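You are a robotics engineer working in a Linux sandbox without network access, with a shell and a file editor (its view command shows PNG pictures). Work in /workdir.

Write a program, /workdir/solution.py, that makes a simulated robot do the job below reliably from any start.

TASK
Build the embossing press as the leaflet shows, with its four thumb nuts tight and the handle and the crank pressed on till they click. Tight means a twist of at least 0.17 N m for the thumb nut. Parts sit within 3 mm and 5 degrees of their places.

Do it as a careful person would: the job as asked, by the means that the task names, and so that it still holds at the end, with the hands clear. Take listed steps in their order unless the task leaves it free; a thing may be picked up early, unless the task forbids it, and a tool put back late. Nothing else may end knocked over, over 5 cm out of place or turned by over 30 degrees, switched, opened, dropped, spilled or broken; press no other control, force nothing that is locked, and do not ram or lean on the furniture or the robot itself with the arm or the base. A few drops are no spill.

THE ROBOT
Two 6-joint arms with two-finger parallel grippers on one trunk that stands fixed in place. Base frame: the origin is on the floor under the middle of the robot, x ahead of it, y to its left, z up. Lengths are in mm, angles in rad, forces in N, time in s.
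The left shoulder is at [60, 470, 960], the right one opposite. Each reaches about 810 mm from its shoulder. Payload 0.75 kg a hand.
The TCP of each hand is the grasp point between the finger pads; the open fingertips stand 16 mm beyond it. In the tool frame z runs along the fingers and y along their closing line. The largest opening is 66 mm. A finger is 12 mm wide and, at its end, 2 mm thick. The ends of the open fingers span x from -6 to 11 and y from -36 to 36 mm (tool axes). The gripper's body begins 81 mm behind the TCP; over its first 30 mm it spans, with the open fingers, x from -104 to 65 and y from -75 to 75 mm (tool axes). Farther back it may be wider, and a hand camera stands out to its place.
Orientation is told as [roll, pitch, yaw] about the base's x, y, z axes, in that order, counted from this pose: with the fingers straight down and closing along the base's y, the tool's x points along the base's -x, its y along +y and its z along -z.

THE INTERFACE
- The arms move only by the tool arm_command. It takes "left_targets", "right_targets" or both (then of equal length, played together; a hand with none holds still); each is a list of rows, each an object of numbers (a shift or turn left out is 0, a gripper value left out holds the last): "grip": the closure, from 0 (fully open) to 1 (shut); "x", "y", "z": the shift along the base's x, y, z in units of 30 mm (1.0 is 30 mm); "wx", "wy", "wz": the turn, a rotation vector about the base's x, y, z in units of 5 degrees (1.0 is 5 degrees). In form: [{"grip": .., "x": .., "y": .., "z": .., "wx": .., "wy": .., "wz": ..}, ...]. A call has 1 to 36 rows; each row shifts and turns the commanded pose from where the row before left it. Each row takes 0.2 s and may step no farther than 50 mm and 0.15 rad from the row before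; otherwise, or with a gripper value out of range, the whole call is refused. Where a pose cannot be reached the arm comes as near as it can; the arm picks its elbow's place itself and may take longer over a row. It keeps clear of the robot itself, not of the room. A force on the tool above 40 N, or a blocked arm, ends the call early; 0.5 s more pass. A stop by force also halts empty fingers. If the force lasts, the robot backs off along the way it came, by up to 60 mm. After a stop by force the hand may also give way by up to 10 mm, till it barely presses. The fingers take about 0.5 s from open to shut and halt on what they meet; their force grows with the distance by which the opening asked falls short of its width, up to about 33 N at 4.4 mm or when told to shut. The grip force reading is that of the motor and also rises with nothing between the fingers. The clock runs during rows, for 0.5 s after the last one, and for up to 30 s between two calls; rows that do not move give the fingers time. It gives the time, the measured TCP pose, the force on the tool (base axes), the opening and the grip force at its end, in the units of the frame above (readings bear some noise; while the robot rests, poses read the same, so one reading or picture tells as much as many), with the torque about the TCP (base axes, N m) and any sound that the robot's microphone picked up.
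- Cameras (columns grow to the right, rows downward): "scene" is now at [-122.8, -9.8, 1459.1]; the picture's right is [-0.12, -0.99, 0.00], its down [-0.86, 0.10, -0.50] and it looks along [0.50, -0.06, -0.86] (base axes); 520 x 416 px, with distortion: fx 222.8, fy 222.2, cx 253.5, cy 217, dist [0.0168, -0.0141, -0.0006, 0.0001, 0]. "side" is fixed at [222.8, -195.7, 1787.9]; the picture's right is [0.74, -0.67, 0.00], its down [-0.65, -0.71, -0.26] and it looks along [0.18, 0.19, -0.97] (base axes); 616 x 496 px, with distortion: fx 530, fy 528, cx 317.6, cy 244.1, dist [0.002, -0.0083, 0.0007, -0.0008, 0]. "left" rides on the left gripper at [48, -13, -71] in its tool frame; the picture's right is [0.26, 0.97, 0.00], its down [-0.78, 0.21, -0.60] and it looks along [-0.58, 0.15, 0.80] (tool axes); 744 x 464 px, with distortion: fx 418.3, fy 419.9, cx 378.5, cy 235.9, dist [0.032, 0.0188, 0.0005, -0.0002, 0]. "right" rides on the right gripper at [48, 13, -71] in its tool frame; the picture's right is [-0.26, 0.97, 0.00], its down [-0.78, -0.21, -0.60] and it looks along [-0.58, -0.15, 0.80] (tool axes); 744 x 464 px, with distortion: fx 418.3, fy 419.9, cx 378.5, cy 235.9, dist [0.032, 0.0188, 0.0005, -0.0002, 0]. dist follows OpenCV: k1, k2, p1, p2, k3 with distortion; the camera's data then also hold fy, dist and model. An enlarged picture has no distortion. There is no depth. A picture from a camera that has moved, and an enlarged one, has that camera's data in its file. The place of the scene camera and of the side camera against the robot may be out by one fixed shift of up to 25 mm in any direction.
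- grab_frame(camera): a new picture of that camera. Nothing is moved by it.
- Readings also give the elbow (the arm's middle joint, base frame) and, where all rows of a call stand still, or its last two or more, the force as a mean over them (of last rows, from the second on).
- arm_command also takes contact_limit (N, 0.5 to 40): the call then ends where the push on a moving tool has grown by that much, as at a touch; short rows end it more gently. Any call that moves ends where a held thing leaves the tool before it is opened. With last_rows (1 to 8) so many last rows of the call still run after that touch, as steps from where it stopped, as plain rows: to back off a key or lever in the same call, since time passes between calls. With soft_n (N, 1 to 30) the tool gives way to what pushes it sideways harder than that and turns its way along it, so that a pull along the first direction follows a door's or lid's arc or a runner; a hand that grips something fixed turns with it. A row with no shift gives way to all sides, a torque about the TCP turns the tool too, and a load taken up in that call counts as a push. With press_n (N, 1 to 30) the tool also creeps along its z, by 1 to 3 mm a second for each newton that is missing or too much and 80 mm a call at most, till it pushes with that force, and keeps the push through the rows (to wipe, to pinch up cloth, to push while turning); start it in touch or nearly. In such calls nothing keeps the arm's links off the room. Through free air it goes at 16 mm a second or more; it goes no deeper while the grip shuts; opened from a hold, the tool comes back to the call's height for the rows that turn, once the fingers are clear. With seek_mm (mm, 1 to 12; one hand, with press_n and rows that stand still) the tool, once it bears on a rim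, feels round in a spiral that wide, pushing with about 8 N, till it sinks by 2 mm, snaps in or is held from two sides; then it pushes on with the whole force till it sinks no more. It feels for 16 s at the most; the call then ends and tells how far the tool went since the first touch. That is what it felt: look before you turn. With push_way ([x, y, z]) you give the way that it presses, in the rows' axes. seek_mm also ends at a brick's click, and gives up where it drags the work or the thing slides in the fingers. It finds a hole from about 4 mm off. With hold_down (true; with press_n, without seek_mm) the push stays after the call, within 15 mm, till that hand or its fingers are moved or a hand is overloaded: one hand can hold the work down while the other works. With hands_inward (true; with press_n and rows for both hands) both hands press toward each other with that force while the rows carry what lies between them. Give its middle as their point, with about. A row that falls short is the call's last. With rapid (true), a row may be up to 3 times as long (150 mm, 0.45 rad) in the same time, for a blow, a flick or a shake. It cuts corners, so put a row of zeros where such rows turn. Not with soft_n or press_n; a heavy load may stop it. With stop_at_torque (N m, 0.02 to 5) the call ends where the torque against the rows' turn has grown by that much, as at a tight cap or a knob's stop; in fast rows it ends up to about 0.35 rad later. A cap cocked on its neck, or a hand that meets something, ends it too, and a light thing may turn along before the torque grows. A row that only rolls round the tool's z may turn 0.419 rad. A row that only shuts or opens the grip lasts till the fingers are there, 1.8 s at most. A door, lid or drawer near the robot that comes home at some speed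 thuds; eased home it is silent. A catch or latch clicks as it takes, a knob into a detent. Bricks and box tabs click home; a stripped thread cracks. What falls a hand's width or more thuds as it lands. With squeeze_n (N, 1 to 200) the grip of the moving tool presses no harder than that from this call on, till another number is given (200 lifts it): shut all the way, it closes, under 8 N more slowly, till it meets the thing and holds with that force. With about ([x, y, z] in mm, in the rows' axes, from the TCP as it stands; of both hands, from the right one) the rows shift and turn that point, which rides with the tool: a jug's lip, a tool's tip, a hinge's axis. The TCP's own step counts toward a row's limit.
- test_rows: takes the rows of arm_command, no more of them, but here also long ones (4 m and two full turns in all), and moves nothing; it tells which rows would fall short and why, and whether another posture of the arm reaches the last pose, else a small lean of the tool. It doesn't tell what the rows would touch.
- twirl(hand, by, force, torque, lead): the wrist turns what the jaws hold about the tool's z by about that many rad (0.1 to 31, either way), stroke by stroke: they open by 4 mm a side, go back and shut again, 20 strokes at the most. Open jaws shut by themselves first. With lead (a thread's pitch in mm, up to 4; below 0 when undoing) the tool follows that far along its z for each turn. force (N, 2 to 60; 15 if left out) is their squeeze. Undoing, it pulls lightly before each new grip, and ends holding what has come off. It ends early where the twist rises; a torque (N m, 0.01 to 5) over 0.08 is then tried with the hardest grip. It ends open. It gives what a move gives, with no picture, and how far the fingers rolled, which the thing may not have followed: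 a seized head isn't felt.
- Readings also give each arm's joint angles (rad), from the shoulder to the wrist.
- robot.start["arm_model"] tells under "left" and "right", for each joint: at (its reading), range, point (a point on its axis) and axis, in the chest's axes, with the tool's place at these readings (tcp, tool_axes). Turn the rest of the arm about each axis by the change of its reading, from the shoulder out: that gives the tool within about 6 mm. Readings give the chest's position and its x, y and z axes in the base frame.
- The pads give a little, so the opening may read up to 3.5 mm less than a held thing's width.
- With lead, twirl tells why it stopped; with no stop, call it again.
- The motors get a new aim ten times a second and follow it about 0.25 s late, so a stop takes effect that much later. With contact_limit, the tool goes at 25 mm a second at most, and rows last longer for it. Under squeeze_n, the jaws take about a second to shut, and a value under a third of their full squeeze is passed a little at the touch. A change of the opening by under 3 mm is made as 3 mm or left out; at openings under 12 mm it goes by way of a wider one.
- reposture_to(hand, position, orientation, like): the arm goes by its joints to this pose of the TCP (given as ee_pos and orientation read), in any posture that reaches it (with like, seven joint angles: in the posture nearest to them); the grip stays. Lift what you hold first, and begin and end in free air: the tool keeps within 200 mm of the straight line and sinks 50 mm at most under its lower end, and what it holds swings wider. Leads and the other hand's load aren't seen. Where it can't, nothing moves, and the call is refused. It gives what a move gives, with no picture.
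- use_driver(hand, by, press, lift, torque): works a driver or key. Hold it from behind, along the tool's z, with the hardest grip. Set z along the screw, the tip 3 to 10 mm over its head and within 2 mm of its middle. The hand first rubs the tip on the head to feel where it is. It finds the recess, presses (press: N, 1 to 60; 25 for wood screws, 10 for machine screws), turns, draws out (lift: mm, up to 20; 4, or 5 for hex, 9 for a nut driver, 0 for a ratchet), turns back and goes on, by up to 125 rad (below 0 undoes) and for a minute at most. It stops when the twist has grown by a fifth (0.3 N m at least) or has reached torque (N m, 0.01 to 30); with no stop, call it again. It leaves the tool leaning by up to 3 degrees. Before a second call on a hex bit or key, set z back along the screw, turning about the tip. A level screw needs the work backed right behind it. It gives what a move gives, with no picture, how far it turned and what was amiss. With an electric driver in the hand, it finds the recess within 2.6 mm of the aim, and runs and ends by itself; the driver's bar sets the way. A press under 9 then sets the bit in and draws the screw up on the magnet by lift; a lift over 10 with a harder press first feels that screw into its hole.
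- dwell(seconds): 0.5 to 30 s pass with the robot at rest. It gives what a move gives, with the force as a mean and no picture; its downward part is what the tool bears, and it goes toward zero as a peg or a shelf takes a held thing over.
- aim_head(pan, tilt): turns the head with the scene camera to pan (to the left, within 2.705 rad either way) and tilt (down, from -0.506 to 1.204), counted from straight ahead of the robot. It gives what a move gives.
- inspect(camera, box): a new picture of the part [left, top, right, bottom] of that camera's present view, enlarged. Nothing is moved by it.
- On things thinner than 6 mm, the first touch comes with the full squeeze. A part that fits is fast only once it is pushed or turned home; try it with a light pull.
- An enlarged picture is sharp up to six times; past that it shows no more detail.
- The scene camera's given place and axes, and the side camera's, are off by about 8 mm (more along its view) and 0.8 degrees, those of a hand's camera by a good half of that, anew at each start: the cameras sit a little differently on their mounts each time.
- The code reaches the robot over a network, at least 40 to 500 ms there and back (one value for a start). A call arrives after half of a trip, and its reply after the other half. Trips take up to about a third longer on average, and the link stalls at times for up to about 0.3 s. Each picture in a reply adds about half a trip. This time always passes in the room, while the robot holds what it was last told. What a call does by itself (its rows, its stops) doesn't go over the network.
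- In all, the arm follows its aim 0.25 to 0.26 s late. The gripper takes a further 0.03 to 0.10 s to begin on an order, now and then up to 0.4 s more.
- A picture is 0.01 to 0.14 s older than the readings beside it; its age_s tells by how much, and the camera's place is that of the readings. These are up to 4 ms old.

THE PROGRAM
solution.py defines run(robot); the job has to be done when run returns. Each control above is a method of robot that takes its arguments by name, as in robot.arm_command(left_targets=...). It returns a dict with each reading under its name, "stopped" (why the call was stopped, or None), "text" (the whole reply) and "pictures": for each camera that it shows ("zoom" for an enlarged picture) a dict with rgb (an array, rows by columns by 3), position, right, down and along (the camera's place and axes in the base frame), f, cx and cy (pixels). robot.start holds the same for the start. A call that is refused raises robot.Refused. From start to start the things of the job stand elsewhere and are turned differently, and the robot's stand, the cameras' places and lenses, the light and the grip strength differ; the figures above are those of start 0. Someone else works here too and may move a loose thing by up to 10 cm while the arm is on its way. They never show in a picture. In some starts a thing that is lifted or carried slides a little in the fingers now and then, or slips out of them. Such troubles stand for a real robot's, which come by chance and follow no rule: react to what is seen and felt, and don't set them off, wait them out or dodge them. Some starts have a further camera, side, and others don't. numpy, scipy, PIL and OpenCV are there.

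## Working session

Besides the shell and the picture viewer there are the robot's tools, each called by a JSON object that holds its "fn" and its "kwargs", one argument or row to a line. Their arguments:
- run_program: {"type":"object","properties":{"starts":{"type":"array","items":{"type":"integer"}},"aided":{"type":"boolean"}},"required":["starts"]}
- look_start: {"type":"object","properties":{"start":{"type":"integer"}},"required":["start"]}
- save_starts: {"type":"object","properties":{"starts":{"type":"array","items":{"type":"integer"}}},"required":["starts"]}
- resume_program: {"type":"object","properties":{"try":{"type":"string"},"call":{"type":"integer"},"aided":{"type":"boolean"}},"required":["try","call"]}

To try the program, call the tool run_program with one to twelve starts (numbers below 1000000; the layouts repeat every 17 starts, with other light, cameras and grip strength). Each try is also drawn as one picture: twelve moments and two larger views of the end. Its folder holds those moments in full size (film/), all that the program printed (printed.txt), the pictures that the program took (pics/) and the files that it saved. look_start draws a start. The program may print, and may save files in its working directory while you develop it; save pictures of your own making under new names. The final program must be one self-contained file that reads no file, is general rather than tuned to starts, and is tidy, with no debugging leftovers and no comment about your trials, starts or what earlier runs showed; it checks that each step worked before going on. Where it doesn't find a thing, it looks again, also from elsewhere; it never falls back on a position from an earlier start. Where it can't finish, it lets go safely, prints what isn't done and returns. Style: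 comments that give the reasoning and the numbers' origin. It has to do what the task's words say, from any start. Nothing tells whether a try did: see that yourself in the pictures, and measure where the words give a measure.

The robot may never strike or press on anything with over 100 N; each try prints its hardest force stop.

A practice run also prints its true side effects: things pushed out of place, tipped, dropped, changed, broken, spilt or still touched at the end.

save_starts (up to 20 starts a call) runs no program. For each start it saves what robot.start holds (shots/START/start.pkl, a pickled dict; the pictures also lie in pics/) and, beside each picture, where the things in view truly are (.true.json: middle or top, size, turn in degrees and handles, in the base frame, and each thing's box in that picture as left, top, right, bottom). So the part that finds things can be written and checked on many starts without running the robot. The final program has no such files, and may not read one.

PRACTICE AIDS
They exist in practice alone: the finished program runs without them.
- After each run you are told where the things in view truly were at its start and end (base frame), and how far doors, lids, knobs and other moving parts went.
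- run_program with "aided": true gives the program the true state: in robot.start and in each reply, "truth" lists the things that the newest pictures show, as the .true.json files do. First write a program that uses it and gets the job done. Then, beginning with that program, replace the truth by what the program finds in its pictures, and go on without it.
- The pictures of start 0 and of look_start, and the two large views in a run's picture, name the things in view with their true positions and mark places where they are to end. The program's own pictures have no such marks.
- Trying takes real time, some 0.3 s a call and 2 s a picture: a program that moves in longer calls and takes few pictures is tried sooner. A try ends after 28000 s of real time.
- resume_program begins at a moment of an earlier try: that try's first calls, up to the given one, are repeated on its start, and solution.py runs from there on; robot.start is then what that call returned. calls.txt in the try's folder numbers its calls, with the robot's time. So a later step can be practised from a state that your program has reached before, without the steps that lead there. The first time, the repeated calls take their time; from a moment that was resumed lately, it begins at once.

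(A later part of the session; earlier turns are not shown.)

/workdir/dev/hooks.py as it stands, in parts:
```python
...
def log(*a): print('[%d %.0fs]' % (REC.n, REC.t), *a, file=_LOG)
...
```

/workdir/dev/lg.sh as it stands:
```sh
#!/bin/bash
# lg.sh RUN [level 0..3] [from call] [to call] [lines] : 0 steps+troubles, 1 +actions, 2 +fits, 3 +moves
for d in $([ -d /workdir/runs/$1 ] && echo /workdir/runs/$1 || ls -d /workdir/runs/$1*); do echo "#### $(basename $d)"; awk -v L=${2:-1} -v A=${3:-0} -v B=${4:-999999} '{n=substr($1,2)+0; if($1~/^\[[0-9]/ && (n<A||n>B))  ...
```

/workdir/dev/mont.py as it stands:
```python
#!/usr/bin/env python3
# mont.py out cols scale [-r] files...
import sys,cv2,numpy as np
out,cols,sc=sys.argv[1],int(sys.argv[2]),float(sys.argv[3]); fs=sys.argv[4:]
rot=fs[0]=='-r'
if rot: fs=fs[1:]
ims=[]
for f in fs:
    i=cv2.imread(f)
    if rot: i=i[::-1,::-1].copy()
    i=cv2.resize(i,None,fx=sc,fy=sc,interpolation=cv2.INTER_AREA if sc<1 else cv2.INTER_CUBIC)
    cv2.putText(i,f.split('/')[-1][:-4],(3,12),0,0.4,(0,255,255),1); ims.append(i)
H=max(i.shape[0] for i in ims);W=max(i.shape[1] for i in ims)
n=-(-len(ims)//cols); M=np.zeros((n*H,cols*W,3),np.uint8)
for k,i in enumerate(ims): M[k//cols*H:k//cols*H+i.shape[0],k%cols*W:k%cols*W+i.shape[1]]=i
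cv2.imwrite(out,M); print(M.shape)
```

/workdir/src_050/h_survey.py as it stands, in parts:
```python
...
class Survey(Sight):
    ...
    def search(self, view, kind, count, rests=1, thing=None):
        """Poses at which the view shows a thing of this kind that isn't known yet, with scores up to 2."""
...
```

View /workdir/runs/053_start53/film.png

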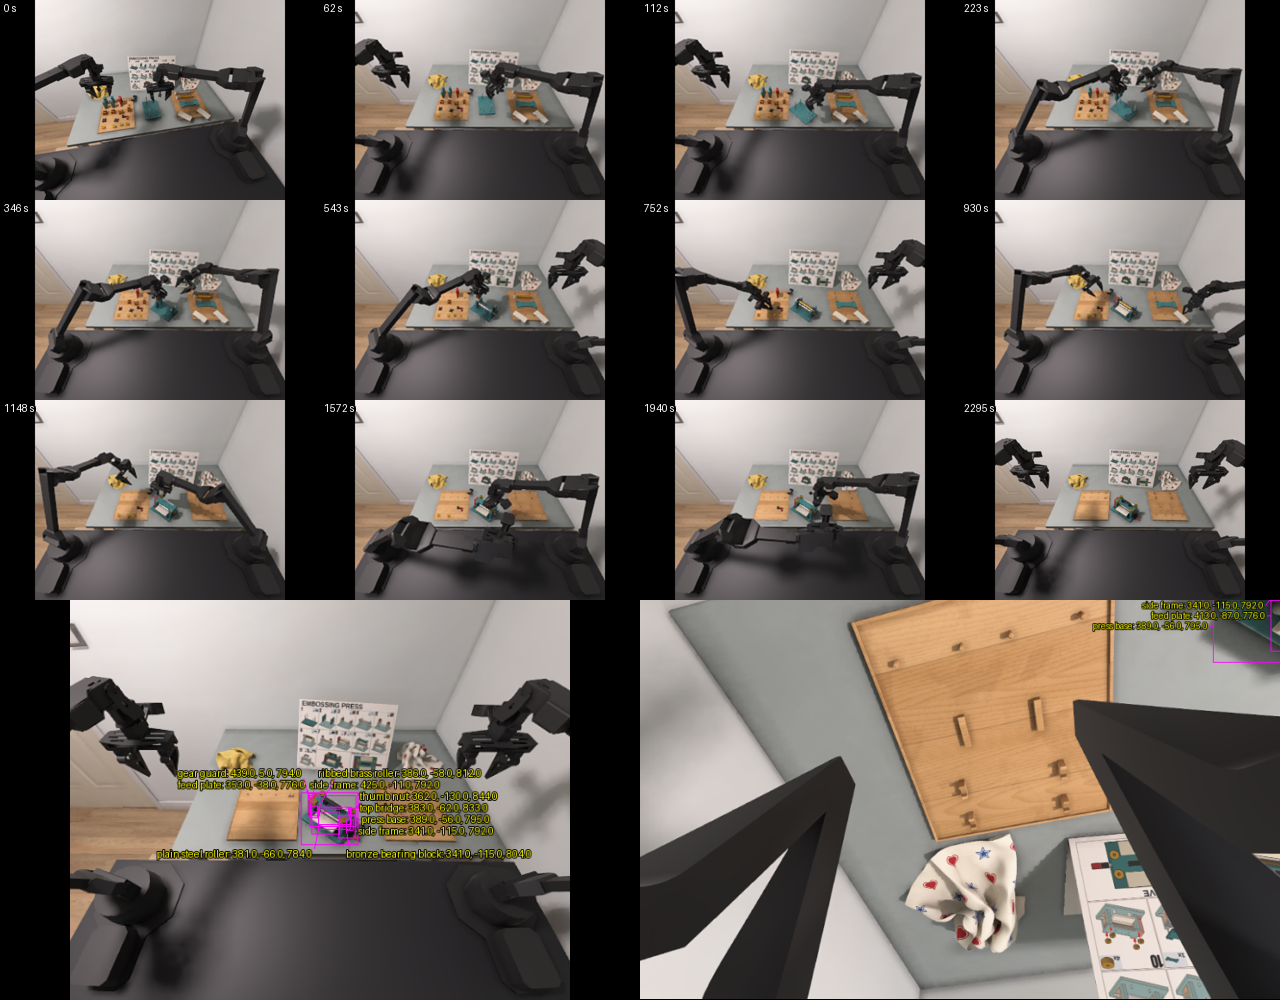

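```bash
cd /workdir && dev/lg.sh 053_start46 2 660 912 130 | cut -c1-150
```

```text
#### 053_start46
[831 1420s] fit l base q 0.84 n 30 d [0.5 -1 -1.1 -0.1 0 -0.1]
[831 1420s] fit r guard q 0.56 n 14 d [0.8 -1 0.5 -0 -0.1 -0.1]
[831 1420s] fit l guard q 0.79 n 125 d [0.7 -0.2 0.4 -0 -0.3 0]
[831 1420s] fit r bridge q 0.92 n 137 d [1.2 -0.3 0.3 0.1 0.2 -0.1]
[831 1420s] fit l bridge q 0.90 n 196 d [0 0.2 -0.3 -0 -0 -0]
[831 1420s] fit r nut q 0.87 n 142 d [-0.3 0.3 0.3 -0.1 -0.3 0.1]
[831 1420s] fit l nut q 0.92 n 124 d [0.2 -0.1 0.1 0 0.1 0.2]
[831 1420s] study True rel [-0.6 0 -3.2] h -3.2 tilt 0.2 yaw 0.7 F[2 -2 1] w66.0
[837 1432s] !! stopped in row 12 (left hand): the held thing left the tool @ screw_down>play>send>call
[838 1433s] let_go left F[-0 -0 -2] w0.0
[844 1440s] refind base0 [377.5 7.9 795]
[848 1450s] OFF right q [14.1 -18.8 102.9 3.2 94.2 16.5] d [0.6 0.5 2.5 -1.1 -2.4 -0.7] F[-1 -0 -1] w66.0
[849 1450s] fit s base q 0.45 n 183 d [0.2 0.8 -0 -0 -0 0]
[850 1450s] search base ['1.37@[372 8]', '1.37@[372 8]']
[850 1450s] found [378.2 16.4 789.6] up [-0 -0 1]
[854 1474s] fit r base q 0.60 n 34 d [-5.3 0.5 3.9 0 -0.1 0.4]
[854 1474s] fit r frame q 0.74 n 21 d [-6.1 -1.5 -0.5 -0.3 0.3 0.2]
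[854 1474s] fit r guard q 0.58 n 15 d [-6.9 0.6 2.9 -0.1 -0.1 0.6]
[854 1474s] fit l guard q 0.88 n 29 d [-2 -1.4 1.1 -0.1 -0 -0.5]
[854 1474s] fit r bridge q 0.88 n 156 d [-5.5 -0.2 3.7 -0.2 0.6 0.3]
[854 1474s] fit l bridge q 0.94 n 74 d [-0 0.5 0.7 -0.1 0.1 0.2]
[854 1474s] fit r nut q 0.89 n 142 d [0.2 -0.5 0.1 0.3 0.1 -0.1]
[854 1474s] fit l nut q 0.95 n 128 d [-0.4 0.3 0.2 -0.1 -0 0.1]
[854 1474s] study True rel [-0.6 -0.2 -3.3] h -3.3 tilt 0.2 yaw 0.7 F[-4 5 -0] w65.9
[854 1474s] stroke left lean 1 span 330
[859 1496s] fit r base q 0.56 n 18 d [-0.2 1.8 0.5 0.1 0 0.1]
[859 1496s] fit l base q 0.83 n 32 d [-0.6 -0.8 0.7 -0.1 0 -0]
[859 1496s] fit r guard q 0.52 n 14 d [-0.1 1.4 1.3 0.2 -0 0.1]
[859 1496s] fit l guard q 0.75 n 112 d [-0 0.4 -0.5 0.2 -0.1 0]
[859 1496s] fit r bridge q 0.94 n 131 d [0.6 1.4 0.7 0.3 0.2 0]
[859 1496s] fit l bridge q 0.89 n 187 d [0.2 -0.2 0.1 -0 0 0.1]
[859 1496s] fit l base q 0.83 n 32 d [-0.6 -0.8 0.7 -0.1 0 -0]
[859 1496s] fit r base q 0.55 n 18 d [-0.2 1.8 0.4 0.1 -0 0.2]
[859 1496s] fit l guard q 0.75 n 112 d [-0 0.4 -0.5 0.2 -0.1 0]
[859 1496s] fit r guard q 0.52 n 14 d [-0.1 1.6 1.4 0.2 -0 0.1]
[859 1496s] fit l bridge q 0.89 n 187 d [0.3 -0.3 0.2 -0 0 0.1]
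[859 1496s] fit r bridge q 0.94 n 131 d [0.5 1.4 0.6 0.3 0.1 0]
[859 1496s] fit r base q 0.56 n 18 d [0.9 1.2 -0.3 -0.1 0 -0.6]
[859 1496s] fit l base q 0.82 n 31 d [-0.8 -0.6 0.5 -0.1 0 0]
[859 1496s] fit r guard q 0.52 n 14 d [0.3 1.8 1.5 0.2 -0 0.1]
[859 1496s] fit l guard q 0.77 n 118 d [0.2 0.4 -0.4 0.2 -0.2 -0.1]
[859 1496s] fit r bridge q 0.94 n 132 d [1.7 1.8 0.7 0.2 0.2 0.1]
[859 1496s] fit l bridge q 0.89 n 187 d [0.3 -0.3 0.2 -0 0 0.1]
[859 1496s] fit r nut q 0.88 n 141 d [-0.4 0.1 0.4 -0.1 -0.3 0.1]
[859 1496s] fit l nut q 0.90 n 124 d [0.3 -0.2 0.1 0 0.1 0.1]
[859 1496s] study True rel [-0.6 0.1 -3.2] h -3.2 tilt 0.3 yaw 0.9 F[-1 1 0] w65.9
[862 1506s] !! stopped in row 15 (left hand): the held thing left the tool @ screw_down>play>send>call
[863 1507s] let_go left F[1 -0 -3] w0.0
[869 1514s] refind base0 [376 16.6 793]
[873 1524s] OFF right q [14.2 -18.7 102.5 3.3 94.7 16.5] d [0.5 0.1 3 -1.2 -2.7 -0.5] F[1 -0 -2] w66.0
[874 1524s] fit s base q 0.46 n 182 d [0.3 -0 0.1 0 -0 0.1]
[875 1524s] search base ['1.37@[380 7]', '1.37@[380 6]']
[875 1524s] found [384.2 13.4 795.8] up [-0 -0 1]
[879 1545s] fit r base q 0.56 n 16 d [2.4 -0.8 -3.1 -0.1 0.1 -0.2]
[879 1545s] fit l base q 0.91 n 23 d [1.8 2.6 -1.3 0.2 0 0.2]
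[879 1545s] fit r frame q 0.69 n 36 d [1.3 -0.9 -3.2 -0.1 0.2 -0]
[879 1545s] fit r guard q 0.97 n 25 d [1.4 -1.4 -3.2 -0.1 -0 -0.1]
[879 1545s] fit l guard q 0.79 n 20 d [0.1 -0.1 0.1 0.2 -0 -0.1]
[879 1545s] fit r bridge q 0.95 n 172 d [-0.3 1.2 0 -0.1 0.3 -0.1]
[879 1545s] fit l bridge q 0.84 n 154 d [0.6 -0.2 -1.4 -0.1 0 0.1]
[879 1545s] fit r nut q 0.91 n 141 d [0 0 0.1 0.1 0.3 0]
[879 1545s] fit l nut q 0.95 n 128 d [-0.2 0.3 -0.1 -0.1 0 0.1]
[879 1545s] study True rel [-0.8 -0.1 -3.3] h -3.3 tilt 0.1 yaw 1.0 F[-4 4 -1] w66.0
[879 1545s] stroke left lean 1 span 330
[883 1556s] fit r base q 0.73 n 20 d [1.8 1.2 1.5 0.2 -0.2 -0.2]
[883 1556s] fit l base q 0.81 n 30 d [-0.7 0.4 0.2 -0.1 0.2 -0.2]
[883 1556s] fit r frame q 0.91 n 35 d [1 1.6 1.4 0.2 -0.2 -0.2]
[883 1556s] fit r guard q 0.92 n 27 d [0.2 -0.1 0.1 0 -0.1 0]
[883 1556s] fit l guard q 0.71 n 125 d [0.6 -0.1 0.3 0 -0.2 0.1]
[883 1556s] fit r bridge q 0.94 n 174 d [-0 -0 0.3 -0.1 0.1 -0]
[883 1556s] fit l bridge q 0.90 n 196 d [0.1 -0.1 0.1 -0 0 -0]
[883 1556s] fit l base q 0.81 n 30 d [-0.7 0.4 0.2 -0.1 0.2 -0.2]
[883 1556s] fit r base q 0.75 n 20 d [1.7 1.1 1.4 0.2 -0.2 -0.2]
[883 1556s] fit r frame q 0.91 n 35 d [1 1.6 1.4 0.2 -0.2 -0.2]
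[883 1556s] fit l guard q 0.72 n 125 d [0.6 -0 0.2 0 -0.2 0.1]
[883 1556s] fit r guard q 0.93 n 27 d [-0 -0 0 0 -0.1 0]
[883 1556s] fit l bridge q 0.90 n 196 d [0.1 -0.1 0.2 -0 0 -0]
[883 1556s] fit r bridge q 0.94 n 174 d [0 -0.1 0.3 -0.1 0.1 -0]
[883 1556s] fit r base q 0.65 n 18 d [0.5 3.6 0.5 0.1 -0 0.4]
[883 1556s] fit l base q 0.81 n 30 d [-0.8 0.5 0.2 -0.1 0.1 -0.4]
[883 1556s] fit r frame q 0.91 n 35 d [0.8 1.9 1 0.1 -0.1 0.1]
[883 1556s] fit r guard q 0.91 n 27 d [0.1 -0.1 0.1 0 -0.1 0.1]
[883 1556s] fit l guard q 0.73 n 126 d [0.6 -0.1 0.2 0 -0.2 0]
[883 1556s] fit r bridge q 0.93 n 174 d [0.2 -0.4 0.3 -0 0.1 0.1]
[883 1556s] fit l bridge q 0.90 n 197 d [0.3 -0.3 0.3 -0 0.1 0.1]
[883 1556s] fit l base q 0.81 n 30 d [-0.8 0.5 0.2 -0.1 0.1 -0.4]
[883 1556s] fit r base q 0.73 n 20 d [1.4 1.5 1.1 0.1 -0.1 0.1]
[883 1556s] fit r frame q 0.91 n 35 d [0.8 1.9 1 0.1 -0.1 0.1]
[883 1556s] fit l guard q 0.73 n 126 d [0.5 0 0.1 0.1 -0.2 0]
[883 1556s] fit r guard q 0.92 n 27 d [-0.1 -0.1 0.1 0 -0.1 0.1]
[883 1556s] fit l bridge q 0.90 n 197 d [0.4 -0.4 0.5 -0 0.1 0.2]
[883 1556s] fit r bridge q 0.94 n 175 d [0.1 -0.4 0.4 -0.1 0.1 0]
[883 1556s] fit r nut q 0.92 n 141 d [0.1 -0.1 0.1 0.1 0.2 0]
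[883 1556s] fit l nut q 0.90 n 124 d [0.2 -0.3 0.3 -0 0.1 0.1]
[883 1556s] study True rel [-0.8 0.2 -3.1] h -3.1 tilt 0.1 yaw 1.1 F[-6 8 -1] w66.0
[892 1577s] fit r base q 0.96 n 107 d [-0.6 0.2 -0.3 -0 0.1 0.2]
[901 1586s] let_go left F[0 0 0] w35.5
[908 1593s] fit r base q 0.63 n 18 d [0.3 -0.4 -0.6 -0 0 -0.1]
[908 1593s] fit l base q 0.82 n 29 d [-0.2 0 -0 -0 0.1 -0.1]
[908 1593s] fit r frame q 0.94 n 26 d [-0.8 0.1 -0.2 0 0.1 -0.2]
[908 1593s] fit r guard q 0.83 n 24 d [-0.7 0 -0.3 -0 0.1 -0]
[908 1593s] fit l guard q 0.64 n 116 d [-0.1 0.3 -0.3 0.1 -0 0.1]
[908 1593s] fit r bridge q 0.93 n 171 d [-0 -0.1 0.1 -0 0 0.2]
[908 1593s] fit l bridge q 0.90 n 190 d [0.3 -0.1 0 -0.1 0 0.1]
[908 1593s] fit l base q 0.81 n 29 d [-0.2 0 -0.1 -0 0.1 -0.1]
[908 1593s] fit r base q 0.63 n 18 d [0.1 -0.4 -0.6 -0 0 -0]
[908 1593s] fit r frame q 0.94 n 26 d [-0.8 0.1 -0.2 0 0.1 -0.2]
[908 1593s] fit l guard q 0.68 n 111 d [-0.3 0.4 -0.6 0.2 -0.1 0.1]
[908 1593s] fit r guard q 0.83 n 25 d [-0.8 0.3 -0.3 0 0.1 -0]
[908 1593s] fit l bridge q 0.90 n 191 d [0.2 -0.1 0.1 -0.1 0 0.1]
[908 1593s] fit r bridge q 0.92 n 172 d [-0 -0.1 0.1 -0 0 0.1]
[908 1593s] fit r base q 0.62 n 18 d [0.4 -1.5 -0.1 -0 0 -0.8]
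[908 1593s] fit l base q 0.82 n 29 d [0.1 -0.2 0.5 -0.1 0 -0.3]
[908 1593s] fit r frame q 0.94 n 27 d [-1 -0.6 -0.8 -0 0 0.2]
[908 1593s] fit r guard q 0.90 n 26 d [-0.3 0 -0.1 -0 -0 0.2]
[908 1593s] fit l guard q 0.70 n 122 d [0.3 -0.1 0.1 0 -0.2 -0]
[908 1593s] fit r bridge q 0.93 n 170 d [0.1 0.1 0.2 -0 0.1 0]
[908 1593s] fit l bridge q 0.90 n 190 d [0.2 -0.3 0.3 -0 0 0]
[908 1593s] fit l base q 0.82 n 29 d [0.1 -0.2 0.5 -0.1 0 -0.3]
[908 1593s] fit r base q 0.63 n 18 d [-0.2 -0.8 -0.5 -0 0 -0.1]
[908 1593s] fit r frame q 0.94 n 25 d [-0.8 0.6 -0.3 0 0 -0.2]
[908 1593s] fit l guard q 0.69 n 110 d [-0.6 0.8 -1.2 0.2 -0.1 0.1]
[908 1593s] fit r guard q 0.86 n 25 d [-0.9 0.5 -0.4 -0 0.1 -0]
[908 1593s] fit l bridge q 0.90 n 191 d [0.6 -0.4 0.5 -0.1 0.1 0.3]
[908 1593s] fit r bridge q 0.91 n 171 d [0.1 -0.1 0.1 -0 0 0.2]
[908 1593s] fit r nut q 0.91 n 141 d [-0.2 0.1 0.9 -0 -0 0]
[908 1593s] fit l nut q 0.91 n 124 d [0.2 -0.2 0.3 -0.1 0.1 0.1]
[908 1593s] study True rel [-0.5 0.1 -3.1] h -3.1 tilt 0.2 yaw 1.2 F[-3 2 -1] w66.0
[908 1593s] !! the nut binds before it is down @ screw_down
[908 1593s] == FAILED the nut binds before it is down
```

```bash
cd /workdir && for r in 53 64 65 43 46 1014; do ls runs/053_start$r/pics/*.png | sort -t/ -k4 -n | tail -1; done | xargs python dev/mont.py v/a.png 3 0.8
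```

```text
(740, 1785, 3)
```

View /workdir/v/a.png

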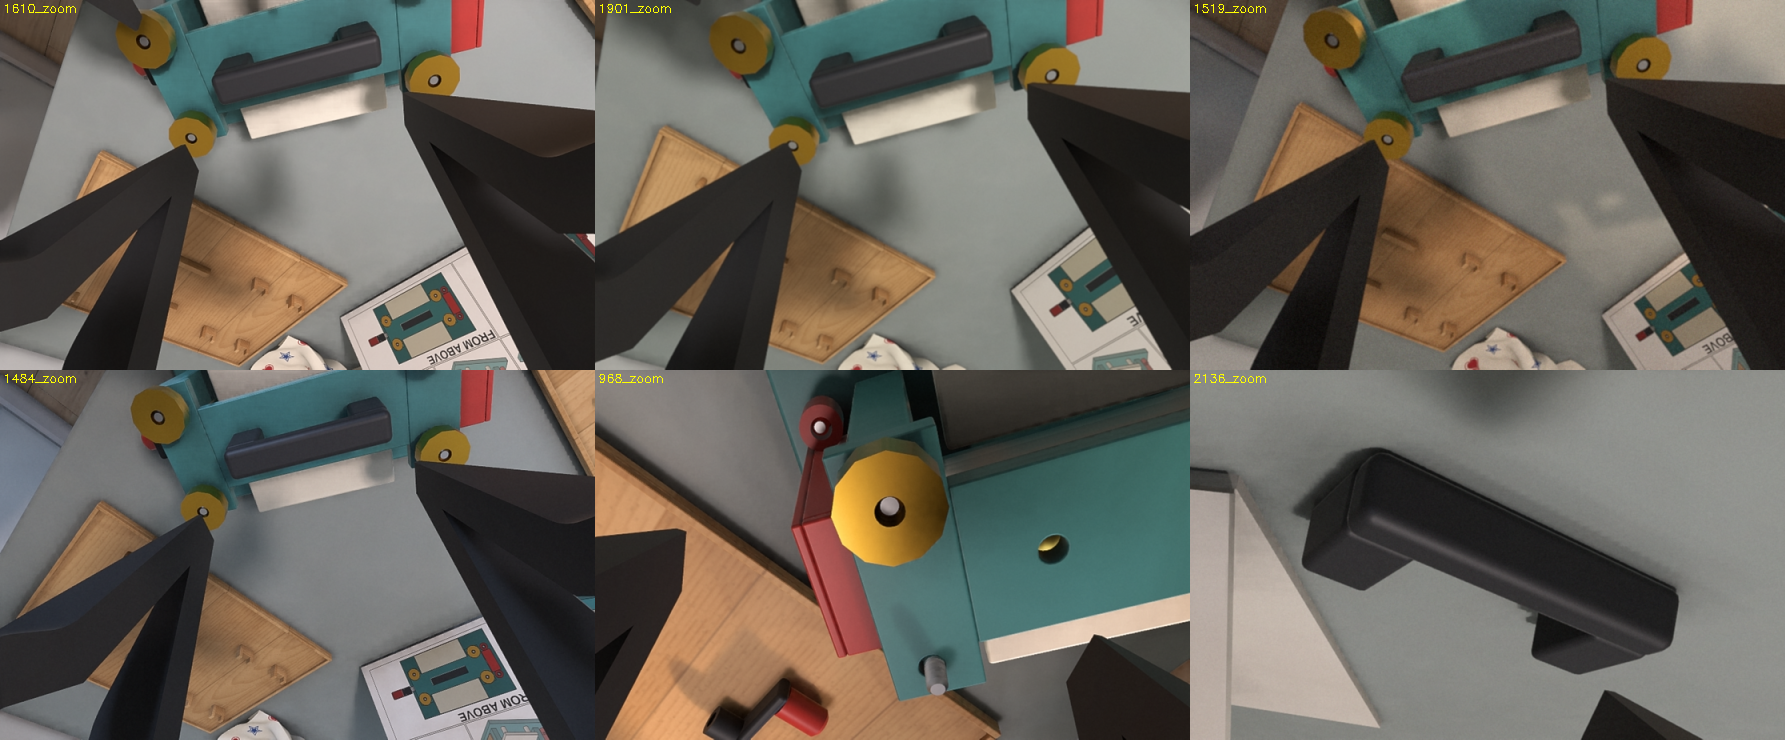

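```bash
cd /workdir && dev/lg.sh 053_start46 1 640 780 70 | cut -c1-140; sed -n 1,133p src/b_shapes.py | grep -n -i -A7 '"bridge"\|"guard"\|"pad"' | head -50
```

```text
#### 053_start46
[643 1022s] study True rel [0.9 0.8 24] h 24.0 tilt 0.2 yaw 0.0 F[2 3 -0] w43.4
[653 1034s] fit r frame q 0.53 n 14 d [0.8 -0.2 0.1 0 -0 -0.1]
[653 1034s] study True rel [-0.7 1.1 19.3] h 19.3 tilt 1.4 yaw -0.2 F[-3 -5 2] w43.4
[655 1034s] fit r frame q 0.38 n 13 d [0.1 0 0 0 -0 -0]
[655 1034s] fit r frame q 0.37 n 12 d [0.1 -0.1 -0 -0 -0 -0]
[655 1034s] fit r frame q 0.36 n 12 d [0.2 0.1 0.1 0 -0 -0]
[655 1034s] study True rel [-0.7 1.1 19.3] h 19.3 tilt 1.4 yaw -0.2 F[-3 -5 2] w43.4
[661 1040s] fit r frame q 0.53 n 14 d [-0.6 -0 -0.3 -0 0 0]
[661 1040s] fit r frame q 0.53 n 14 d [-0.7 -0 -0.4 -0 0.1 0]
[661 1040s] fit r frame q 0.53 n 14 d [-0.6 -0 -0.3 -0 0 0]
[661 1040s] fit r frame q 0.53 n 14 d [-0.8 -0.1 -0.4 -0 0.1 0.1]
[661 1040s] study True rel [0.5 0.4 23.9] h 23.9 tilt 0.1 yaw 0.1 F[-4 -7 -2] w43.4
[664 1044s] fit r frame q 0.46 n 14 d [-0.1 0.3 0.4 0 -0 0]
[664 1044s] fit r frame q 0.46 n 14 d [-0.1 0.2 0.3 0 -0 0]
[664 1044s] fit r frame q 0.46 n 14 d [-0.1 0.3 0.4 0 -0 0]
[664 1044s] fit r frame q 0.46 n 14 d [-0.2 0.2 0.3 0 -0 0]
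[664 1044s] study True rel [-0.2 0.4 13.4] h 13.4 tilt 0.5 yaw 0.0 F[1 -0 0] w43.4
[668 1048s] study True rel [-1.1 0.5 1.4] h 1.4 tilt 1.0 yaw 0.2 F[-1 -3 6] w43.4
[668 1048s] let_go right F[-1 -3 6] w43.4
[675 1056s] study True rel [-0.9 0.4 1] h 1.0 tilt 1.1 yaw 0.1 F[1 1 -2] w66.0
[675 1056s] == STEP 17 mount nut cpu 129
[675 1056s] take nut20 left lean 0 sw 0 at [340.1 277.7 753] room 2.4
[681 1071s] shut want 23.6 F[-1 1 2] w23.3 miss [-1.2 0.8 -1.3 0.1 0.2 -0.1]
[683 1073s] insert left lean 1
[688 1087s] study True rel [1.7 0.5 21.8] h 21.8 tilt 0.4 yaw -0.1 F[1 -2 1] w23.3
[696 1094s] study True rel [-0.4 -1.4 9.6] h 9.6 tilt 0.4 yaw 0.2 F[0 -1 -2] w23.3
[700 1097s] study True rel [-0.2 -0 -0.1] h -0.1 tilt 0.2 yaw 0.1 F[2 -3 6] w23.1
[700 1097s] let_go left F[2 -3 6] w23.1
[707 1105s] fit l guard q 0.52 n 14 d [-0.2 -0.2 -0 -0 0 -0.1]
[707 1105s] study True rel [-0.1 0 -0.1] h -0.1 tilt 0.1 yaw 0.1 F[6 -7 -0] w66.0
[707 1105s] == STEP 18 screw_down nut cpu 132
[707 1105s] stroke left lean 1 span 338
[711 1119s] fit r base q 0.51 n 17 d [-0.8 -1.3 -0.8 -0.1 0.1 -0]
[711 1119s] study True rel [0 0.1 -0.1] h -0.1 tilt 0.2 yaw 0.3 F[4 -4 -1] w66.0
[751 1195s] !! stopped in row 22 (left hand): the held thing left the tool @ screw_down>play>send>call
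[753 1196s] refind base0 [364.3 2.6 794.9]
[756 1209s] OFF left q [15.3 -16.9 101.3 -0.1 97.9 16.1] d [-0.4 -1.2 3.6 0.1 -3.5 -0.5] F[0 -0 -1] w0.0
[758 1215s] OFF right q [14.2 -18.2 102.4 3.1 94.1 16.7] d [0.6 0.1 2.9 -1.2 -2.2 -0.5] F[1 0 -1] w66.0
[759 1215s] fit s base q 0.43 n 182 d [0.5 0.6 -0.1 -0 -0 -0.4]
[760 1215s] found [372.3 1.8 795] up [0 0 1]
[764 1236s] fit r base q 0.58 n 18 d [1.2 0.1 0 0 -0 -0.2]
[764 1236s] study True rel [-0.2 -0.1 -3.1] h -3.1 tilt 0.1 yaw 0.3 F[-0 1 1] w65.9
[764 1236s] stroke left lean 1 span 338
[769 1257s] fit r base q 0.56 n 18 d [0.5 -0.3 0.5 -0 -0 -0]
[769 1257s] fit r guard q 0.56 n 14 d [0.8 -0.8 0.6 -0 -0.1 -0.1]
[769 1257s] study True rel [-0.5 0.1 -3.2] h -3.2 tilt 0.1 yaw 0.4 F[-6 8 -2] w65.9
[777 1273s] !! stopped in row 22 (left hand): the held thing left the tool @ screw_down>play>send>call
[778 1274s] let_go left F[-5 4 -5] w0.0
48:    "pad": joined(box((-11.6, 11.6), (-12.5, 12.5), (0, 10), "black", pitch=1.5), *guide_lips(10, "black")),
49-    "steel roller": joined(*roller("steel", 13.5, 83), rod(X, ORIGIN, (83, 99), 4, "steel", (0, 1))),
50-    "brass roller": joined(*roller("brass", 13.2, 80)),
51:    "guard": joined(
52-        box((-8.5, -5.5), (-20.5, 20.5), (0, 76), "red", 0.6),
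53-        box((-5.5, 8.5), (-20.5, 20.5), (74, 76), "red", 0.6),
54-        *[box((-5.5, 8.5), (b * 18.5, b * 20.5), (0, 74), "red", 0.6) for b in SIDES],
55-        *[rod(Z, (-0.5, b * GUARD_Y, 0), (0, 14), 7, "red", bore=3.3) for b in SIDES]),
56-    "feed plate": joined(
57-        box((-50, 50), (-22, 22), (31, 41), "white", 1.0),
58-        *[rod(Z, (a * FEED_X, 0, 0), (0, 31), 7, "white", bore=3.3) for a in SIDES]),
59:    "bridge": joined(
60-        box((-52, 52), (-22, 22), (0, 8), "teal", holes=[(a * 30, 0, 3.4) for a in SIDES]),
61-        *[box((a * 52, a * 78), (-36, 36), (0, 8), "teal", holes=[(a * STUD_X, b * STUD_Y, 3.5) for b in SIDES])
62-          for a in SIDES]),
63-    "nut": joined(rod(Z, ORIGIN, (4, 14), 12.2, "yellow", bore=3.3, pitch=1.5), rod(Z, ORIGIN, (0, 4), 6, "yellow")),
64-    "handle": joined(
65-        box((-38.2, 38.2), (-7, 7), (21.3, 31), "black", 2.5),
66-        *[box((a * 22.2, a * 37.8), (-7, 7), (0, 23.3), "black", 1.2) for a in SIDES],
--
78:KIT = {"frame": 2, "guard": 1, "bridge": 1, "feed plate": 2, "brass roller": 1, "steel roller": 1, "crank": 1,
79:       "block": 4, "nut": 4, "handle": 1, "pad": 2}       # tall and plain ones first, as they hide the others
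80-
81-# Which of a part's directions can be up when it lies by itself; the first are those in which it is laid out.
82:RESTS = {"frame": [Z, X, Y, -Z], "block": [Z, -Z, X, Y], "pad": [Z, X, Y], "nut": [Z, -Z, X],
83:         "crank": [Y, -Y, (0.92, 0, 0.4)], "guard": [Z, X, -X, (0, 0.98, 0.2), (0, -0.98, 0.2)],
84-         "feed plate": [Z, -Z, (0, 0.9, 0.42), (0.975, 0, 0.22)], "handle": [Y, Z, -Z]}
85-# The turns after which a part is as before.
86-HALF_TURNS = [np.eye(4), turn(Z * np.pi)]
87:LIKE = {"tray": HALF_TURNS, "frame": HALF_TURNS, "block": HALF_TURNS, "pad": HALF_TURNS, "feed plate": HALF_TURNS,
88:        "bridge": HALF_TURNS, "handle": HALF_TURNS, "nut": [turn(Z * k * np.pi / 6) for k in range(12)]}
89-
90-
91-def corners_of(solids):
92-    return np.concatenate([s.corners for s in solids])
93-
94-
95-def middle_of(solids):
```

```bash
cd /workdir && cat dev/pic.sh; dev/pic.sh 053_start46 3 0.8 668 675 908
```

```text
#!/bin/bash
# pic.sh RUN cols scale call... : montage of the pictures taken at those calls -> v/a.png
d=$(ls -d /workdir/runs/$1 /workdir/runs/$1* 2>/dev/null|head -1); c=$2; s=$3; shift 3
python - $d $c $s "$@" <<'P'
import sys,glob,os,subprocess
d=sys.argv[1]; calls=[int(l.split()[0]) for l in open(d+'/calls.txt') if 'inspect' in l or 'grab_frame' in l]
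fs=sorted([f for f in glob.glob(d+'/pics/*.png') if not os.path.basename(f).startswith('000')],key=lambda f:int(os.path.basename(f).split('_')[0]))
m=dict(zip(calls[::-1],fs[::-1]))
subprocess.run(['python','/workdir/dev/mont.py','/workdir/v/a.png',sys.argv[2],sys.argv[3]]+[m[int(c)] for c in sys.argv[4:]])
P
(370, 1785, 3)
```

View /workdir/v/a.png

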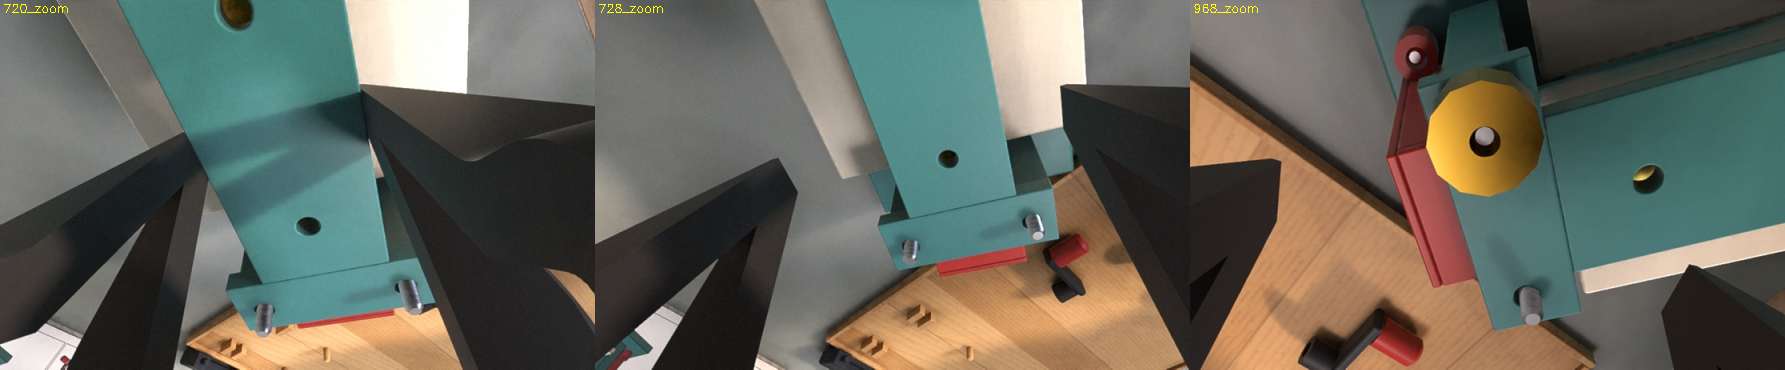

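```bash
cd /workdir && grep -n "GUARD_X\|FRAME_HEIGHT\b.*=" src/b_shapes.py | head -5; python - <<'E'
import glob,re,collections
res=collections.defaultdict(list)
for d in sorted(glob.glob('runs/04[5-8]_*')+glob.glob('runs/053_*')):
    last=None;kind=None
    for l in open(d+'/log.txt') if glob.glob(d+'/log.txt') else open(d+'/printed.txt'):
        m=re.search(r'study True rel \[(.*?)\] h (\S+) tilt (\S+)',l)
        if m: last=m
        m=re.search(r'== STEP \d+ (\S+) (.*?) cpu',l)
        if m:
            if kind and last: res[kind].append((last.group(1).split()[0],last.group(2),last.group(3)))
            kind=m.group(2) if m.group(1)=='mount' else None; last=None
for k in ('bridge','steel roller','brass roller','guard'):
    print(k,' '.join('/'.join(x) for x in res[k]))
E
dev/lg.sh 053_start46 3 712 753 60 | cut -c1-130 | tail -22
```

```text
14:FEED_X, FEED_Y, GUARD_X, GUARD_Y = 36.0, 39.0, -88.2, 28.0
15:FRAME_HEIGHT, SILL, BLOCK_HEIGHT, AXLE = 73.0, 6.0, 28.0, 22.3
40:        *[rod(Z, (GUARD_X, b * GUARD_Y, 0), (PLATE_TOP, PIN_TOP), 2.3, "steel", (0, 0.8)) for b in SIDES]),
bridge -0.9/-0.1/0.1 -0.5/-0.3/0.2 -0.7/-0.1/0.1 -0.8/1.1/1.2 -0.5/-0.3/0.2 -0.6/-0.3/0.2 -0.8/-0.4/0.1 -0.7/-0.2/0.2 -0.7/1.1/1.3 0.3/-0.4/0.1 0.4/-0.2/0.2 -0.1/-0.4/0.2 -0.6/-0.3/0.1 0.4/-0.2/0.2 -0.2/-0.3/0.3 -1.1/-0.1/0.1 0.4/-0.3/0.0 0.3/-0.2/0.3 0.5/-0.4/0.2 0.3/-0.3/0.1 -1./-0.4/0.1 -0.6/-0.3/0.3 -0.7/-0.3/0.1 -1.1/-0.1/0.2 -0.6/-0.4/0.0 -0.9/1.0/1.1 -1./-0.1/0.1 0.6/-0.3/0.3 -0.5/-0.2/0.1
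steel roller -0.1/-0.1/0.1 -0.7/-0.3/0.2 -0.8/-0.6/0.3 -1.7/-0.8/0.1 -1./-0.4/0.0 -1.6/-1.8/0.3 0.3/-0.5/0.2 -1.2/-0.2/0.0 -1.5/-0.4/0.0 1.1/-0.2/0.2 -1.2/-0.8/0.2 1.4/-0.3/0.3 0.8/-0.2/0.3 -0.1/-0.6/0.2 1.2/-0.4/0.1 0./-0.4/0.1 1./-0.4/0.0 1.1/-0.3/0.3 0.3/-0.5/0.3 0.1/-0.4/0.2 0.5/-0.3/0.3 -0.1/-0.3/0.3 0.6/-0.4/0.3 0.1/-0.1/0.0 -1.5/-0.3/0.0 -1.8/-0.2/0.2 -0.6/-0.4/0.1 -1.6/-0.2/0.1 -1.4/-0.4/0.1 -1.1/-0.5/0.0 -1.5/-0.3/0.0 -1.3/-0.3/0.2 -1.6/-0.5/0.2 -0.4/-0.4/0.2 -0.9/-0.4/0.0 -1.4/-0.5/0.2 -0.9/-0.2/0.2 -0.8/-0.3/0.0 -0.7/-0.4/0.0 -0.9/-0.5/0.3 -1.1/-0.5/0.1 0.1/-0.4/0.2 -1.7/-0.4/0.2
brass roller 0.7/-0.7/0.2 -0.5/-0.5/0.1 -0.2/-0.5/0.4 -0.8/-0.8/0.1 -1./-0.5/0.2 -1.1/-0.6/0.3 -1./-0.6/0.0 0.1/-0.5/0.2 0.7/-0.3/0.1 0.9/-0.4/0.1 0.6/-0.7/0.0 1./-0.6/0.3 -1./-0.5/0.4 1./-0.4/0.2 0.7/-0.8/0.0 1./-0.5/0.0 0.2/-0.6/0.3 0.3/-0.4/0.4 -1.4/-0.4/0.0 -1.1/-0.5/0.1 -0.2/-0.4/0.2 -1.6/-0.6/0.0 -0.3/-0.6/0.0 -1.7/-1.3/1.0 -1.2/-0.5/0.3 -0.2/-0.7/0.1 -0.3/0.1/0.1 -1.3/-0.6/0.1 -1.2/-0.1/0.2 -1.3/-1.1/0.0 -1.6/-0.4/0.0 -1.4/-0.3/0.0 -0.2/-0.5/0.2 0.1/-0.4/0.3 -0.9/-0.5/0.2 -0.7/-0.4/0.3 0.2/-0.4/0.2
guard 0.4/0.0/0.3 0./-0.1/0.3 -0.4/-0.5/0.2 -0./-0.2/0.3 -0.4/-0.1/0.2 -0.1/-0.4/0.3 -0.1/-0.2/0.3 -0.1/-0.2/0.6 0.5/-0.1/0.3 -0./0.1/0.3 0.1/-0.0/0.7 -0.3/-0.3/0.3 -0.2/-0.3/0.3 0.2/0.1/0.1 -0.5/-0.4/0.3 -0.1/-0.1/0.4 -0.6/-0.2/0.2 -0.3/-0.1/0.3 -0.1/0.1/0.5 -0.4/-0.3/0.4 -0.2/0.0/0.4 -0.2/-0.2/0.1 0.1/0.1/0.2 0.3/-0.1/0.1 0.2/0.2/0.3 0.2/-0.1/0.3 -0./-0.2/0.4 0.2/0.0/0.4 0.2/0.1/0.3 -0.1/-0.0/0.2 -0.3/-0.2/0.2 0.1/-0.1/0.1
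[727 1146s] mv l 1 free [0.7 0.4 -0.7 -0 -0.1 0] F[0 -0 -3] w34.7 tw -0.02
[729 1153s] mv l 22 [-1 1.2 0.9 -0 0.2 0.3] F[-3 2 -0] w22.6 tw 0.03
[730 1154s] mv l 1 [0 0.1 0 0 -0 -0.1] F[-4 4 0] w22.6 tw -0.01
[732 1161s] mv l 25 free [0.4 -0.5 -1.6 -0.1 0.3 -0.2] F[-1 1 -1] w34.6 tw 0.01
[733 1161s] fit r base q 0.86 n 153 d [-0.2 -0.2 -0.6 -0 0 -0.1]
[734 1163s] mv l 4 free [1.3 -0.6 1.8 -0.3 -0.3 -0.1] F[1 -1 2] w34.6 tw 0.02
[735 1164s] mv l 1 free [0 1.4 -1.5 0.2 0.2 0.3] F[2 -2 2] w34.6 tw -0.01
[736 1165s] mv l 1 free [0.5 0.5 -1.2 0.1 -0 0.1] F[0 0 -1] w34.6 tw -0.01
[737 1166s] mv l 1 free [0.3 0.7 -1.1 0.1 0.1 0.1] F[-1 1 -2] w34.6 tw -0.02
[738 1166s] mv l 1 free [0.3 0.7 -1.1 0.1 0.1 0.1] F[-1 1 -3] w34.6 tw 0.03
[740 1173s] mv l 22 [-1 1 -1.1 0.3 0.1 0.6] F[1 -3 3] w22.4 tw 0.06
[741 1174s] mv l 1 [-0 0.1 -0 0.1 -0.1 -0.1] F[2 -4 4] w22.4 tw -0.02
[743 1182s] mv l 25 free [-0.5 -0.5 1.9 -0 0 -0] F[-2 2 -0] w35.4 tw -0.02
[744 1182s] fit r base q 0.86 n 153 d [0.1 -0 -0 0 -0 -0]
[745 1184s] mv l 4 free [0.1 -1.5 2.3 -0.6 -0.4 -0] F[1 -1 2] w35.4 tw 0.05
[746 1184s] mv l 1 free [-0.2 -1.2 0 -0.3 -0.2 -0] F[-5 7 0] w35.4 tw 0.02
[747 1185s] mv l 1 free [0.1 -1.5 -0.2 -0.2 -0.2 -0] F[-5 6 -0] w35.4 tw 0.01
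[748 1186s] mv l 1 free [-1.1 1.1 -0.4 0.3 0.3 -0] F[1 -2 -2] w35.4 tw 0.04
[749 1187s] mv l 1 free [0.8 -0 -0.5 -0 -0.2 -0] F[3 -4 -0] w35.4 tw 0.03
[751 1195s] !! stopped in row 22 (left hand): the held thing left the tool @ screw_down>play>send>call
[753 1196s] mv r 1 [0.1 0.4 1.9 0.2 0 0.1] F[0 0 -2] w66.0 tw -0.01
[753 1196s] refind base0 [364.3 2.6 794.9]
```

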